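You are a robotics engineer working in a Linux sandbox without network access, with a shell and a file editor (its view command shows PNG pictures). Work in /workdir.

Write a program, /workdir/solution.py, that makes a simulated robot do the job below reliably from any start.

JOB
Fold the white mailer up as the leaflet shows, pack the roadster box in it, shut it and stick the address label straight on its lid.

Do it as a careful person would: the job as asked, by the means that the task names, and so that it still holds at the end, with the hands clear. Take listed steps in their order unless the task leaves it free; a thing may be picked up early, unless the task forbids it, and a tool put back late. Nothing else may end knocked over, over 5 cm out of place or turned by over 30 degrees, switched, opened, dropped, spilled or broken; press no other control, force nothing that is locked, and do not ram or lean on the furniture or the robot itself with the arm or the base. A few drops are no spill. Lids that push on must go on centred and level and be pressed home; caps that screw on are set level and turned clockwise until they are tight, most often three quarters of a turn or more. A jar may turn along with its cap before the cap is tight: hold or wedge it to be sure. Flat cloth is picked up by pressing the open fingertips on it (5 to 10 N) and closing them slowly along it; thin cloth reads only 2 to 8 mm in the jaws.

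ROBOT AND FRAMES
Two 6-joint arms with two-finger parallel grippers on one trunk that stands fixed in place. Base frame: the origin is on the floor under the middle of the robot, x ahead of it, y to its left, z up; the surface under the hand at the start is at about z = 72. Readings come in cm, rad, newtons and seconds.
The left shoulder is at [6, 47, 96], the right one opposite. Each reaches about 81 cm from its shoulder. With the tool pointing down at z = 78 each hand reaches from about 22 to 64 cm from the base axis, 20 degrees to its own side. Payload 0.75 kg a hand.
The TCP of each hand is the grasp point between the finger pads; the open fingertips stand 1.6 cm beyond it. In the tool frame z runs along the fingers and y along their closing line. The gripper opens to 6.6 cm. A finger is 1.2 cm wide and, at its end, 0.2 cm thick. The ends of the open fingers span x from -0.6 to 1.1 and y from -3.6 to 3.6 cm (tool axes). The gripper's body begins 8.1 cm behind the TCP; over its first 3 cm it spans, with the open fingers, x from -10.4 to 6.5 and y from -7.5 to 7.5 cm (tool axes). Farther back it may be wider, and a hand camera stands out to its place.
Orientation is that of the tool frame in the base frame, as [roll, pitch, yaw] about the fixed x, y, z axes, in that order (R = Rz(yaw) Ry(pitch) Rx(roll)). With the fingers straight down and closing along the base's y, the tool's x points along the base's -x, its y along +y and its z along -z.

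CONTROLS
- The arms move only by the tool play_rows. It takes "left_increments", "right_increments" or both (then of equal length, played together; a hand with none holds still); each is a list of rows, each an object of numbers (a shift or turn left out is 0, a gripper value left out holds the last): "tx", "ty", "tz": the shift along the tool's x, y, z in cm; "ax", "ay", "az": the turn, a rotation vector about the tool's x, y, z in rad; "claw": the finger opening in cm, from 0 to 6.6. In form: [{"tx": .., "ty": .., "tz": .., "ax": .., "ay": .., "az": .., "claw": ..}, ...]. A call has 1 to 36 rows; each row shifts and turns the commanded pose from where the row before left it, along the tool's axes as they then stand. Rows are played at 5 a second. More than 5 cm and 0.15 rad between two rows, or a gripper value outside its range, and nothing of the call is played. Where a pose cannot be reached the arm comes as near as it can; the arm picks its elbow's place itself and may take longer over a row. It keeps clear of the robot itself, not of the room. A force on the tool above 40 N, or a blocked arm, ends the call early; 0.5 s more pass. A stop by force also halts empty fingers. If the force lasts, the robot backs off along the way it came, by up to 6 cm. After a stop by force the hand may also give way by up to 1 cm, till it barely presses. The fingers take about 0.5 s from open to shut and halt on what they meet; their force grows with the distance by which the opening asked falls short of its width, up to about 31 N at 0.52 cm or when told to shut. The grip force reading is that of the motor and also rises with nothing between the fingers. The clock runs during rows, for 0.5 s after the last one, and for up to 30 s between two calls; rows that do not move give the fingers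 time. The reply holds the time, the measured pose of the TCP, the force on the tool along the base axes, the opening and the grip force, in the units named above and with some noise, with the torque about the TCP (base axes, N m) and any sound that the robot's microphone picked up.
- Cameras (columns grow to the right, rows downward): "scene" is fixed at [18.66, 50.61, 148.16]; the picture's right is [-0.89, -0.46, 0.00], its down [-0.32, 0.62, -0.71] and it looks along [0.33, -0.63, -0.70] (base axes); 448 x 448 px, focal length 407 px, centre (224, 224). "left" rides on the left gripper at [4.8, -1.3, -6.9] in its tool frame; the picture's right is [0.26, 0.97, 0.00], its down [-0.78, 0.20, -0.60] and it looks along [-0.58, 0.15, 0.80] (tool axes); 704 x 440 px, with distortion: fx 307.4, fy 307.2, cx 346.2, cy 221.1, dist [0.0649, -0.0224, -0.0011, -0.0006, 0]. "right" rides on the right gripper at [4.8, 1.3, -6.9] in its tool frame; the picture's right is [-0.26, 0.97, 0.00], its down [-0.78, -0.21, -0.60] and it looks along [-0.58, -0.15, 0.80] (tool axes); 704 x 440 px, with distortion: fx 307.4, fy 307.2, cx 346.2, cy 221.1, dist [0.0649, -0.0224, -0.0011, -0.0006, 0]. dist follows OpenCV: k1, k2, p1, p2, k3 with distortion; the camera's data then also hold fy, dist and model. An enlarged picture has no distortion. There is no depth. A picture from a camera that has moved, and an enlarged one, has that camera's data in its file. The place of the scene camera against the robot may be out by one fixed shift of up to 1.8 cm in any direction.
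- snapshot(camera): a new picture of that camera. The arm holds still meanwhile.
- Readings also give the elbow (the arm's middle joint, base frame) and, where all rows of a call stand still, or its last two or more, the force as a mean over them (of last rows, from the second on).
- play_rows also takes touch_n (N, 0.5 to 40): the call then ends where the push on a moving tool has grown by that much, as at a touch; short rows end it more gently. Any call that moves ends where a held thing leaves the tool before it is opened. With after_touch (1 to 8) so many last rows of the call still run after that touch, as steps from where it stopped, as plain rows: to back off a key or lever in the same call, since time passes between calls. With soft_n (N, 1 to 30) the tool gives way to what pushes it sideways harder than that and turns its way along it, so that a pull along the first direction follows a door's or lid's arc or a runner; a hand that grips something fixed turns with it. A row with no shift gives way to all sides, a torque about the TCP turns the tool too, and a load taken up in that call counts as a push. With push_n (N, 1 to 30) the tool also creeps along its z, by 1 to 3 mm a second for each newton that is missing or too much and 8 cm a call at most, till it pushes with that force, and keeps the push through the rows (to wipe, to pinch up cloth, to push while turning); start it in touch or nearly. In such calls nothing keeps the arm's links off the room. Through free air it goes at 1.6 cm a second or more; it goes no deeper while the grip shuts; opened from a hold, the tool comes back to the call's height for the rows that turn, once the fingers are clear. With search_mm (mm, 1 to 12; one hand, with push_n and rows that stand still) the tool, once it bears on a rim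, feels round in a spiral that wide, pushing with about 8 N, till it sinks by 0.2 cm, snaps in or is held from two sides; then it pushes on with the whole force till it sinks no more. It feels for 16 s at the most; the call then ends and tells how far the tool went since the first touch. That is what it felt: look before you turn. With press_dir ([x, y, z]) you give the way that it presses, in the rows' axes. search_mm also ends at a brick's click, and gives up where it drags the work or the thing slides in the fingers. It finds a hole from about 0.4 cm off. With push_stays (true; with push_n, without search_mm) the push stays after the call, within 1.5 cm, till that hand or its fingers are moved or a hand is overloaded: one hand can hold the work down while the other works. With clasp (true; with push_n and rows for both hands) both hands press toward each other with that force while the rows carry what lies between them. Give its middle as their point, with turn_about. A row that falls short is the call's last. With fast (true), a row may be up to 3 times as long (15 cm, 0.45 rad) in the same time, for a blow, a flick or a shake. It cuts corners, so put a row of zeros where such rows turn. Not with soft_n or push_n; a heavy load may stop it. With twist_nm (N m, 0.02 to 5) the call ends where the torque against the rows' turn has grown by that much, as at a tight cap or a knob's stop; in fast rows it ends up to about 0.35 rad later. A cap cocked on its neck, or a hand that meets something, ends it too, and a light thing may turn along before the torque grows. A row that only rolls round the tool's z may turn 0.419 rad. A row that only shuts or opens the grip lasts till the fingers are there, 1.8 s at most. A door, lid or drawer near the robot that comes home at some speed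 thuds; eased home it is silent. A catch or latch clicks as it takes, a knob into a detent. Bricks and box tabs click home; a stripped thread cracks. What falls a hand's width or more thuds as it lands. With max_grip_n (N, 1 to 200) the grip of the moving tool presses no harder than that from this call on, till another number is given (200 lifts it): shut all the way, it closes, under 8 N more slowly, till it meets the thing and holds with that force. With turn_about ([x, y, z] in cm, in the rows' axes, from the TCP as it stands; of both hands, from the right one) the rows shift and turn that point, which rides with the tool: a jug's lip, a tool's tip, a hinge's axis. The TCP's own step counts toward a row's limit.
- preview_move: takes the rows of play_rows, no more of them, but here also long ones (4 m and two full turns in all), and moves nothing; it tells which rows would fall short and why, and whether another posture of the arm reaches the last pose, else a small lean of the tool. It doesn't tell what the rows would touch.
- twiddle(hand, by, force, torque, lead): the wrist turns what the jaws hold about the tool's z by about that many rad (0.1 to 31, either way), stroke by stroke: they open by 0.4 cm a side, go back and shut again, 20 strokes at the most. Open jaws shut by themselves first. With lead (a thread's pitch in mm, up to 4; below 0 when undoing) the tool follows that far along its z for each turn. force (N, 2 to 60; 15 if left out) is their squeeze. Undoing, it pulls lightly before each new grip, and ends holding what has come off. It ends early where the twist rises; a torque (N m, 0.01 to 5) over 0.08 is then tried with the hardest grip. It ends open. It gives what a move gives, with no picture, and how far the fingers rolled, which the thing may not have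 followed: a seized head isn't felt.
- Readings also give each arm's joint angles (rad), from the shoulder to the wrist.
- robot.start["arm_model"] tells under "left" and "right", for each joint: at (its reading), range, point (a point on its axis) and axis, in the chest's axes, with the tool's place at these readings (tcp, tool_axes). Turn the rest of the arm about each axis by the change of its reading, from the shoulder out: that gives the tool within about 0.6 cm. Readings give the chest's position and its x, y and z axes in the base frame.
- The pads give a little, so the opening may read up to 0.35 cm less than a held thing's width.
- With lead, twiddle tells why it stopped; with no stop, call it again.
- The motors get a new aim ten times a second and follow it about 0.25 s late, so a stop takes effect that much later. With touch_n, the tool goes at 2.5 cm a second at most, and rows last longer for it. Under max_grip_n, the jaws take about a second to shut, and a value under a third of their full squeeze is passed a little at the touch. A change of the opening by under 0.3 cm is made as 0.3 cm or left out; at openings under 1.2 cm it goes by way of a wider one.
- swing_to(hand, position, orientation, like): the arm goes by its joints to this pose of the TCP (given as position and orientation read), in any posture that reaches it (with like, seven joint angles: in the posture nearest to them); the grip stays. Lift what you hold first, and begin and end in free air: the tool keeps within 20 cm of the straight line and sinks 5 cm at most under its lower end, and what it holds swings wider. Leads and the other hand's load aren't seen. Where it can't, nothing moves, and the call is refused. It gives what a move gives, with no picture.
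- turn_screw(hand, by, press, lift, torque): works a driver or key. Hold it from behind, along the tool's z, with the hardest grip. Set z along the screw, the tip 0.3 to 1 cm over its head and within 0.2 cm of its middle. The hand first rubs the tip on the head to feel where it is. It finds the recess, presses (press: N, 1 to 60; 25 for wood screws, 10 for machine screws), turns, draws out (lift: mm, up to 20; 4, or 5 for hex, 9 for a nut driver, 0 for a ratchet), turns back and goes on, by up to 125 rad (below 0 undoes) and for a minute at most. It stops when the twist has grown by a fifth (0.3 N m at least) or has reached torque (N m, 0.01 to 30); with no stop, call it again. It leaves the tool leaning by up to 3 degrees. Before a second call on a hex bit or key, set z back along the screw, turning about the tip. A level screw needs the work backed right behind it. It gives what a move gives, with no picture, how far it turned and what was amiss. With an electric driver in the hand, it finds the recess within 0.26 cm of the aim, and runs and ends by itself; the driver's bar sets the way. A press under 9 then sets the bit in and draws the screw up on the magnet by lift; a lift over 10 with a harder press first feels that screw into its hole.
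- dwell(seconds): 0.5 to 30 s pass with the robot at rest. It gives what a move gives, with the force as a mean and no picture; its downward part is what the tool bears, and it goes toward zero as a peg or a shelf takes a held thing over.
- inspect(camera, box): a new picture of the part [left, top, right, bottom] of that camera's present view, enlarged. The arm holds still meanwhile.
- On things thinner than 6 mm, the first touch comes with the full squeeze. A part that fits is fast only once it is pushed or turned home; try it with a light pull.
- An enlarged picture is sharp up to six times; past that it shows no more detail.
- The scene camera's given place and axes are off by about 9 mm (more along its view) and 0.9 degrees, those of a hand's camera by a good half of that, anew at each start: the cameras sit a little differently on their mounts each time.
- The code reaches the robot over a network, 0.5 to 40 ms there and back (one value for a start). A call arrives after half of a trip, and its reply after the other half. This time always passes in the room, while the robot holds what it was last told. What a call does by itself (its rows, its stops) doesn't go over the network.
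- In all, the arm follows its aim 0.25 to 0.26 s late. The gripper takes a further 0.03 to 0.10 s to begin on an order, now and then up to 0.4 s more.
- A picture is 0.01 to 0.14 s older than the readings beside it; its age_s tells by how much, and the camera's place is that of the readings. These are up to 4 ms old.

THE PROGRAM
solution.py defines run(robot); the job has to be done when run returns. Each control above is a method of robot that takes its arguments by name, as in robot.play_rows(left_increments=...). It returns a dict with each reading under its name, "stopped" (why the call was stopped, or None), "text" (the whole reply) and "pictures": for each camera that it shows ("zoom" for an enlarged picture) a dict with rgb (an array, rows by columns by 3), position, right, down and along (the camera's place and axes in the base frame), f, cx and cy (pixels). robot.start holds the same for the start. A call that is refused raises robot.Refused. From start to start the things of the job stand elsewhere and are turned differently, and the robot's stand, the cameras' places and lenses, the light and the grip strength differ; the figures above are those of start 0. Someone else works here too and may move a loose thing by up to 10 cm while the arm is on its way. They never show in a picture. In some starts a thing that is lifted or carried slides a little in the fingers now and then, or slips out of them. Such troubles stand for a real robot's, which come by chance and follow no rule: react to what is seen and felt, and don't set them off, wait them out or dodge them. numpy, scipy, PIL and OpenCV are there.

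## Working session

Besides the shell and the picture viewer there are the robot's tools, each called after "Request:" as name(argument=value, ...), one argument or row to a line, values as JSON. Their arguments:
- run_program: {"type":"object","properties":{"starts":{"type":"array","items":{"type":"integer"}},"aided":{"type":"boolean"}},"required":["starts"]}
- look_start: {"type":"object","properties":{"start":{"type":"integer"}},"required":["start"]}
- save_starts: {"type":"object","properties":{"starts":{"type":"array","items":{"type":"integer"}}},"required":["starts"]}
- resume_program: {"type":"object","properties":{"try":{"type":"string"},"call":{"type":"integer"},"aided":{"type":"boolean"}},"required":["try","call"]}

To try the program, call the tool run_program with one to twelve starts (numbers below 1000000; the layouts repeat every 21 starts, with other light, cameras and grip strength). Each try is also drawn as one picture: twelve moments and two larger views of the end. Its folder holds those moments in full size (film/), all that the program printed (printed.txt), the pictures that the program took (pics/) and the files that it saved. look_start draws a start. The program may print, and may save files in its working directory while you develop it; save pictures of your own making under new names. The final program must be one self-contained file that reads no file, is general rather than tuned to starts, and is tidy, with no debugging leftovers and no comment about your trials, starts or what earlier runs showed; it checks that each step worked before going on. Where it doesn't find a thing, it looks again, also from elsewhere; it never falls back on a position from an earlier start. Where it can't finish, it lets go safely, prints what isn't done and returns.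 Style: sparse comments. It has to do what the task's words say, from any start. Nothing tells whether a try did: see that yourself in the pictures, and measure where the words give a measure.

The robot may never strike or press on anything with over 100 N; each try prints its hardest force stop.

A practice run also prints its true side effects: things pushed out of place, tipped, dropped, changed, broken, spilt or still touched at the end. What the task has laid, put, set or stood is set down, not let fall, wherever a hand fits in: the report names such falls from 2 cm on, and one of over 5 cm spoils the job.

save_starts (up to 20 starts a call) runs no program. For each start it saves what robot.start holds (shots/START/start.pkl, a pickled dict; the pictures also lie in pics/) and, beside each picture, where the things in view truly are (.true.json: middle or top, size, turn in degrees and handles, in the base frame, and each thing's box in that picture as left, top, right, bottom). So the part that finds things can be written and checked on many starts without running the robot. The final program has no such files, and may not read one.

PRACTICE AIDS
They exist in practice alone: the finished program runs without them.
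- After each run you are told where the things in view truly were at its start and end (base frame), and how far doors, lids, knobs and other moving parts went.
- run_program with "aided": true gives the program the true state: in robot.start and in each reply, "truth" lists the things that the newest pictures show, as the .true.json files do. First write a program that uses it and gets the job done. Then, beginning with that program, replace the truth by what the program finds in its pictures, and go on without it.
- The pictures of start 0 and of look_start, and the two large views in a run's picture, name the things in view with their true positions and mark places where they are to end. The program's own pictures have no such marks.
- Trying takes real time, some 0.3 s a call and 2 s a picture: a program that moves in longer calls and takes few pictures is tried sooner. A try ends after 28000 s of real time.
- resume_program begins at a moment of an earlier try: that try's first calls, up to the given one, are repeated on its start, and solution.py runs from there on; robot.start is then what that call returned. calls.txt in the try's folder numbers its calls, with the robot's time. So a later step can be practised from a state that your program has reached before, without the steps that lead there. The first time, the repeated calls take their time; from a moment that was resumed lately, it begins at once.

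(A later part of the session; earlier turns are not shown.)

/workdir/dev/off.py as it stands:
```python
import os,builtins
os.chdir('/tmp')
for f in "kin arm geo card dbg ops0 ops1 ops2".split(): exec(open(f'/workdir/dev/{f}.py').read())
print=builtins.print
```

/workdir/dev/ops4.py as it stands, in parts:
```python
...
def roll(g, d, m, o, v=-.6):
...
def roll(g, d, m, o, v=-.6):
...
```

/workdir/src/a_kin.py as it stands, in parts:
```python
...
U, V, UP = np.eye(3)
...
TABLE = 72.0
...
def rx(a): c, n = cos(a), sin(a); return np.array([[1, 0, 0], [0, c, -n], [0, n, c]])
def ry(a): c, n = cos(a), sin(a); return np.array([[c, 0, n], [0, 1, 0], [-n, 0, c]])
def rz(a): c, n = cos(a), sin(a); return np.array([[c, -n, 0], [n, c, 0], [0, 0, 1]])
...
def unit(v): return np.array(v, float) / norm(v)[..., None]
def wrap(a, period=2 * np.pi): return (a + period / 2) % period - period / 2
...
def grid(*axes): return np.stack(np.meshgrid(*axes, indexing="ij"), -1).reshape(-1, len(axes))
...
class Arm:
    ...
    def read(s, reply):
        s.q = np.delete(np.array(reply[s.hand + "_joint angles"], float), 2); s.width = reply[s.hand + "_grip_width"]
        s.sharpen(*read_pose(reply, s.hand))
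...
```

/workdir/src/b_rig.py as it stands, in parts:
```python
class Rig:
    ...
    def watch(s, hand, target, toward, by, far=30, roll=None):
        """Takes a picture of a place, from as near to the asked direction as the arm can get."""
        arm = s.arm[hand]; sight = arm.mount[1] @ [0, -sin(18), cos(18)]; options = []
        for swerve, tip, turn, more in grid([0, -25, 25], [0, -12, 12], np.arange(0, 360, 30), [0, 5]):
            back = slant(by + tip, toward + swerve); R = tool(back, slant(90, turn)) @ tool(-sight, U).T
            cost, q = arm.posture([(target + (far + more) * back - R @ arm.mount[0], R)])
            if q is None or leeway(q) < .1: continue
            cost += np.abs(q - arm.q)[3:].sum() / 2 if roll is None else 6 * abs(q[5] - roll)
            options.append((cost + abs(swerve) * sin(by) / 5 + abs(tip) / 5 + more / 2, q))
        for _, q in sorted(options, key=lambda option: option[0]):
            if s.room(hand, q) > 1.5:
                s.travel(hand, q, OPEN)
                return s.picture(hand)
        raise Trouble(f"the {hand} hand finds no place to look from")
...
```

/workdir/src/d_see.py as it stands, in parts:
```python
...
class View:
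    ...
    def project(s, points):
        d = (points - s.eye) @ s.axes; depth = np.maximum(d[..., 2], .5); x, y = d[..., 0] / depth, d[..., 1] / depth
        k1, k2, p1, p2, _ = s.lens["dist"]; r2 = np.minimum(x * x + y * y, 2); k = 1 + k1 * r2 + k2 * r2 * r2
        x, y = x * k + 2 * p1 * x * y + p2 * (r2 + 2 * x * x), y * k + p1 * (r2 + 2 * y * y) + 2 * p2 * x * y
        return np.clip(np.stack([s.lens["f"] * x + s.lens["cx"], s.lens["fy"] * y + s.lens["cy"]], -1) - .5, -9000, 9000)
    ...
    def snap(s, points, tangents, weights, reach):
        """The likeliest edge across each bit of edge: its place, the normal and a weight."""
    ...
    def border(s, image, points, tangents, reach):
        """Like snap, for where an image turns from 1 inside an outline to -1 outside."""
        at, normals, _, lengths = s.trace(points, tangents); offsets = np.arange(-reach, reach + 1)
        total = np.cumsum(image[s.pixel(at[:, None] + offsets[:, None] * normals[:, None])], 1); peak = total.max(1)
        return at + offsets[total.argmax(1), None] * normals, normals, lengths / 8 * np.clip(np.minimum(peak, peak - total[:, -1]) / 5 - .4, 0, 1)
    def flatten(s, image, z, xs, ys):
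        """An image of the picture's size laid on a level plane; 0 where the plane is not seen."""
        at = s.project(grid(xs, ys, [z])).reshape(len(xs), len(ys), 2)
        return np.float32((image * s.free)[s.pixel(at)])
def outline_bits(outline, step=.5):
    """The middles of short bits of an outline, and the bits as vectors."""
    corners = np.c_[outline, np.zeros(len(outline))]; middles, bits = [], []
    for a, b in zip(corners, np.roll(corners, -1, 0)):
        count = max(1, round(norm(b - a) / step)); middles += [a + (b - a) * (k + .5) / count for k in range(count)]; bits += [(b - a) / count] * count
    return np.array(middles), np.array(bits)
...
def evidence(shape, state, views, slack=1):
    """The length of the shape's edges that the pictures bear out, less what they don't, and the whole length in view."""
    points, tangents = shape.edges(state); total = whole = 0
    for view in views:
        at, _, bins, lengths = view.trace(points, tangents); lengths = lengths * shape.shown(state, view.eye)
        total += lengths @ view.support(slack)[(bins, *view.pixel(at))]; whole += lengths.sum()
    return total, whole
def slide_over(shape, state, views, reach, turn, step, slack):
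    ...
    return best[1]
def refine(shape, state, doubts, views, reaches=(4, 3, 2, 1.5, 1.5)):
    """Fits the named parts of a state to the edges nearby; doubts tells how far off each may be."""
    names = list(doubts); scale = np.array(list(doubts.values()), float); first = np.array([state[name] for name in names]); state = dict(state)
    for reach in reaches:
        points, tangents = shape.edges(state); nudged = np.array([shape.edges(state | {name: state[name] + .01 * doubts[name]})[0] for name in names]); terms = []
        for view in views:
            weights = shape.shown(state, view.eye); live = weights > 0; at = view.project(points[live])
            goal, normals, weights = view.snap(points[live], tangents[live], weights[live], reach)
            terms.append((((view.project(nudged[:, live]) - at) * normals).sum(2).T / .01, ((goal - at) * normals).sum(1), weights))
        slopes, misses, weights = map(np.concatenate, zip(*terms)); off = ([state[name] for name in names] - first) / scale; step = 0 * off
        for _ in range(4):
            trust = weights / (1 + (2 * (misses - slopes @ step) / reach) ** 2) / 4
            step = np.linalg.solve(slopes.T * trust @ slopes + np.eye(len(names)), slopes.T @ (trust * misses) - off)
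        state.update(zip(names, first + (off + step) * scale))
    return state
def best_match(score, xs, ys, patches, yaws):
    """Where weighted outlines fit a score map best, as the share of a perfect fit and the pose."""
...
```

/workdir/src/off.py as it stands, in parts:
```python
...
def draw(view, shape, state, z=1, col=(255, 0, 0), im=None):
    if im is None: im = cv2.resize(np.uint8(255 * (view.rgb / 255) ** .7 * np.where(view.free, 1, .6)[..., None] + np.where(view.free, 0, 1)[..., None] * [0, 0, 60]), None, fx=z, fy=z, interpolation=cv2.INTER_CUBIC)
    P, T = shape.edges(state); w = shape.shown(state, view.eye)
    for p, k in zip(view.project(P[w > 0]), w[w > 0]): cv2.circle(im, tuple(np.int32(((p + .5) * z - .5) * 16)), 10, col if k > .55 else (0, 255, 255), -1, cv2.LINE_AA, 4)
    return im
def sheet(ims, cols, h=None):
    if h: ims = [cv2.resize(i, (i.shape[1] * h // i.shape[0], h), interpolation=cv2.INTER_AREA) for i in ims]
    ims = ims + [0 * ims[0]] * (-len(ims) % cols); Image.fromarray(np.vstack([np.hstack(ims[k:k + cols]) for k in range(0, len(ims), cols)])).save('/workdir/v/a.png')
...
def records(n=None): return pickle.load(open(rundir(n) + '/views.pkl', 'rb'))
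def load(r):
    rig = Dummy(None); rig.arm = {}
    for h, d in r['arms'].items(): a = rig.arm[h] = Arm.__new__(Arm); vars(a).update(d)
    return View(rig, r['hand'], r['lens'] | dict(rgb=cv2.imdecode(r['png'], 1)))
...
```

View /workdir/v/a.png

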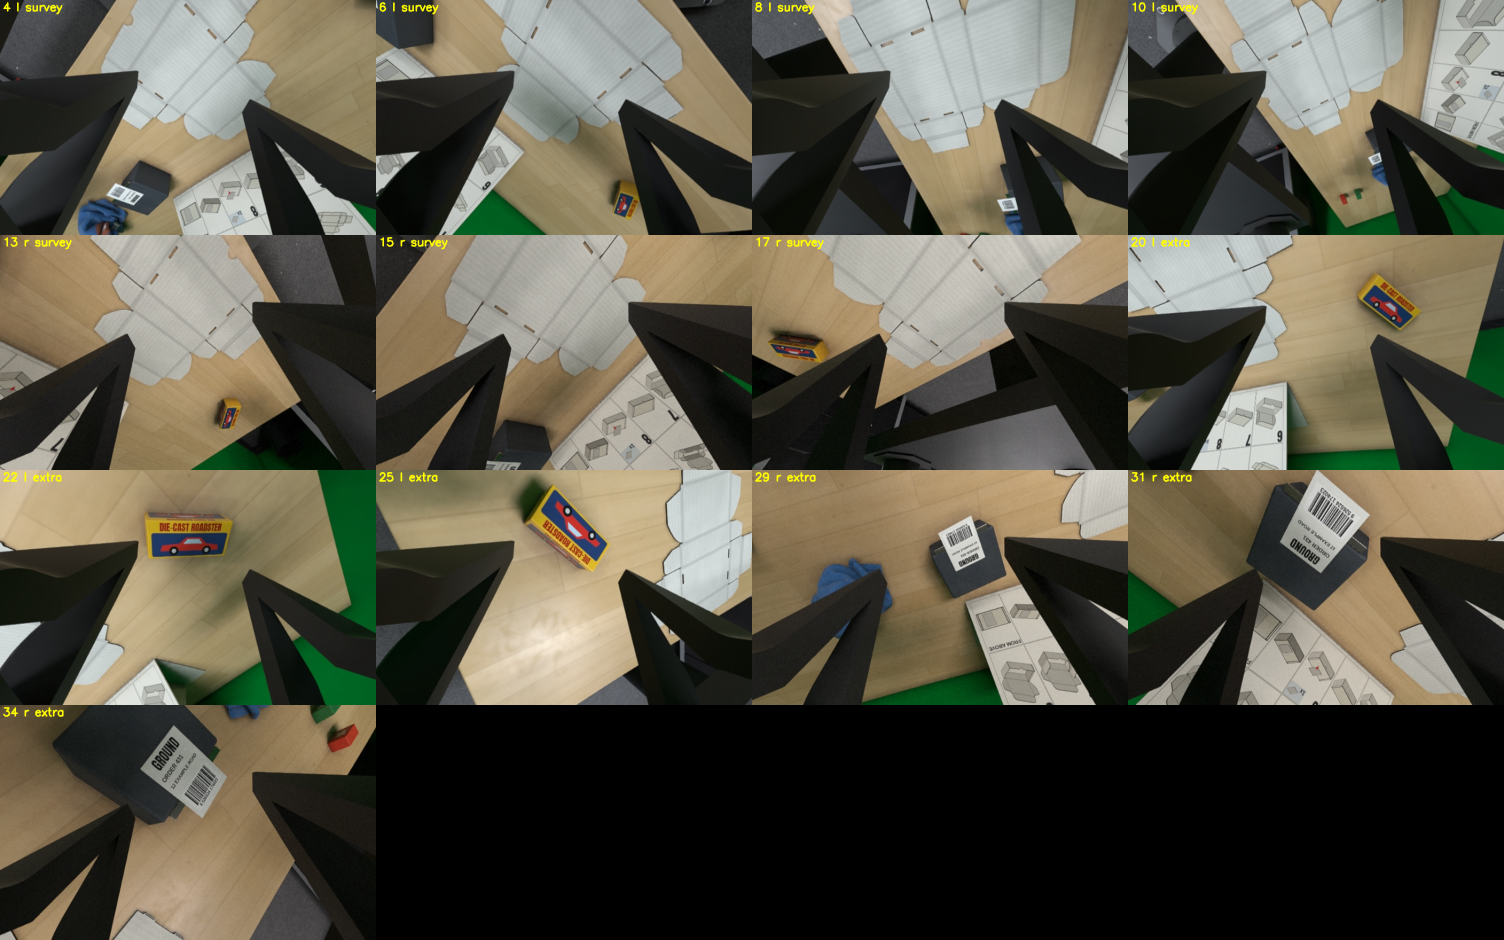

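```bash
cd /workdir/src; python3 - <<'E'
t=open('d_see.py').read()
t=t.replace('''def refine(shape, state, doubts, views, reaches=(4, 3, 2, 1.5, 1.5)):
    """Fits the named parts of a state to the edges nearby; doubts tells how far off each may be."""''','''def refine(shape, state, doubts, views, reaches=(4, 3, 2, 1.5, 1.5), masks=None):
    """Fits the named parts of a state to the edges nearby, or to the borders of masks; doubts tells how far off each may be."""''')
t=t.replace('''        for view in views:
            weights = shape.shown(state, view.eye); live = weights > 0; at = view.project(points[live])
            goal, normals, weights = view.snap(points[live], tangents[live], weights[live], reach)
''','''        for k, view in enumerate(views):
            weights = shape.shown(state, view.eye); live = weights > 0; at = view.project(points[live])
            goal, normals, weights = view.border(masks[k], points[live], tangents[live], reach) if masks else view.snap(points[live], tangents[live], weights[live], reach)
''')
t=t.replace('''        return at + offsets[total.argmax(1), None] * normals,''','''        return at + (offsets[total.argmax(1), None] + .5) * normals,''')
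t+='''class Cuboid:
    """The outline of a box whose state holds x, y, yaw and the height z of its middle."""
    def __init__(s, size):
        s.half = np.array(size) / 2; bits = []
        for axis, side in grid([0, 1, 2], [-1, 1]):
            axes = np.roll(np.eye(3), -axis - 1, 0) * [[1], [side], [side]]; a, b, c = np.abs(axes) @ s.half
            if not a * b: continue
            points, along = outline_bits([(-a, -b), (a, -b), (a, b), (-a, b)], .25)
            bits.append(np.stack([points + c * UP, along, 0 * along + UP, np.cross(unit(along), UP)]) @ axes)
        s.points, s.along, s.faces, s.beside = np.concatenate(bits, 1)
    def frame(s, state): return rz(state["yaw"]) @ rx(state.get("pitch", 0)) @ ry(state.get("roll", 0)), np.array([state[k] for k in "xyz"])
    def edges(s, state):
        R, t = s.frame(state)
        return s.points @ R.T + t, s.along @ R.T
    def shown(s, state, eye):
        R, t = s.frame(state); toward = R.T @ (eye - t) - s.points
        return 1. * ((toward * s.faces).sum(1) > 0) * (((toward * s.beside).sum(1) < 0) | (s.half[2] == 0))
    def overlap(s, state, view, mask):
        """How well the outline and a mask agree, from 0 to 1."""
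        inside = cv2.fillConvexPoly(np.zeros(mask.shape, np.uint8), cv2.convexHull(np.int32(view.project(s.edges(state)[0]))), 1)
        around = (cv2.dilate(inside, np.ones((17, 17))) > 0) & view.free; inside = inside > 0; mask = mask > 0
        return (inside & mask & around).sum() / max(1, ((inside | mask) & around).sum(), .7 * inside.sum())
BOX, LABEL = Cuboid([10, 4.4, 3.4]), Cuboid([6, 8, 0])
def rectangle(u, v, far=None): return [(-u, -v), (u, -v), (u, far or v), (-u, far or v)]
def filled(mask, gap):
    mask = cv2.morphologyEx(np.uint8(mask), cv2.MORPH_CLOSE, cv2.getStructuringElement(cv2.MORPH_ELLIPSE, (gap, gap)))
    for contour in cv2.findContours(mask, cv2.RETR_LIST, cv2.CHAIN_APPROX_SIMPLE)[0]:
        if cv2.contourArea(contour, True) > 0 and cv2.contourArea(contour) < 900: cv2.drawContours(mask, [contour], 0, 1, -1)
    return mask
def gaudy(view):
    """1 where a pixel has the box's yellow, red or blue, and -1 elsewhere."""
    red, green, blue = cv2.split(cv2.GaussianBlur(view.rgb, (0, 0), .8) + 2)
    return view.free * (2. * filled(((blue < .33 * red) | (green < .5 * red) | (blue > 1.5 * red + 5)) & (green < 1.05 * np.maximum(red, blue)), 5) - 1)
def find_box(view, z=TABLE + 1.7):
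    xs, ys = np.arange(15, 68, .4), np.arange(-30, 52, .4); mask = gaudy(view)
    _, pose = best_match(view.flatten(mask, z, xs, ys), xs, ys, [(rectangle(6, 3.4), 1.5, -.5), (rectangle(6, 3.4), 0, 0), (rectangle(5, 2.2), 0, 1)], range(0, 180, 10))
    state = refine(BOX, pose | dict(z=z), dict(x=2, y=2, yaw=20), [view], (25, 20, 12, 8, 6), [mask])
    return state if BOX.overlap(state, view, mask) > .75 else None
def papery(view):
    """1 where a pixel has the label's white, print included, -1 where the feeder's dark grey, and -0.4 elsewhere."""
    red, _, blue = cv2.split(cv2.GaussianBlur(view.rgb, (0, 0), .7) + 2); bright = np.percentile(red[view.free], 85)
    tint = np.percentile((blue / red)[view.free & (red > .5 * bright)], 15)
    return view.free * np.where(filled((blue > 1.22 * tint * red) & (red > .55 * bright), 7), 1, np.where(red < .5 * bright, -1, -.4))
def find_label(view, z=TABLE + 7.5):
    xs, ys = np.arange(20, 72, .3), np.arange(-66, -10, .3); mask = papery(view)
    _, pose = best_match(view.flatten(mask, z, xs, ys), xs, ys, [(rectangle(4.8, 1.8, 9), 0, -1), (rectangle(3, 4), .6, -.5), (rectangle(3, 4), 0, 1)], range(-180, 180, 6))
    state = refine(LABEL, pose | dict(z=z), dict(x=2, y=2, yaw=15), [view], (15, 10, 8, 6), [mask])
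    return state if LABEL.overlap(state, view, mask) > .75 else None
'''
open('d_see.py','w').write(t)
E
sed -i 's/\[0, -sin(18), cos(18)\]/[0, -sin(14), cos(14)]/' b_rig.py
cat > t_box.py <<'E'
exec(open('/workdir/src/off.py').read())
ims=[]
for run in sys.argv[1:]:
  R=records(run)
  for r in R:
    if r['stage']!='extra': continue
    v=load(r); t0=time.time()
    if r['hand']=='left': sh=BOX; st=find_box(v); m=gaudy(v); T=r['T'].get('roadster box')
    else: sh=LABEL; st=find_label(v); m=papery(v); T=r['T'].get('address label')
    if st and T: print(run, r['n'], np.array([st['x'],st['y']])-T['centre'][:2]-r['offset'][0][:2], round(wrap(st['yaw']-T['yaw'],180 if sh is BOX else 360),1), round(sh.overlap(st,v,m),2), round(time.time()-t0,2))
    else: print(run, r['n'], 'none')
    im=np.uint8(v.rgb*.6+m[...,None].clip(0,1)*[0,100,0]); ims.append(draw(v,sh,st,im=im) if st else im)
sheet(ims,3 if len(ims)<=6 else 6,300 if len(ims)<=6 else 160)
E
python3 t_box.py 101_start8
```

```text
101_start8 20 [ 0.55 -0.28] -0.5 0.85 0.08
101_start8 22 none
101_start8 25 none
101_start8 29 [0.3  0.25] -0.3 0.97 0.18
101_start8 31 [0.02 0.27] -0.6 0.98 0.18
101_start8 34 [-0.1   0.27] -0.9 0.96 0.18
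```

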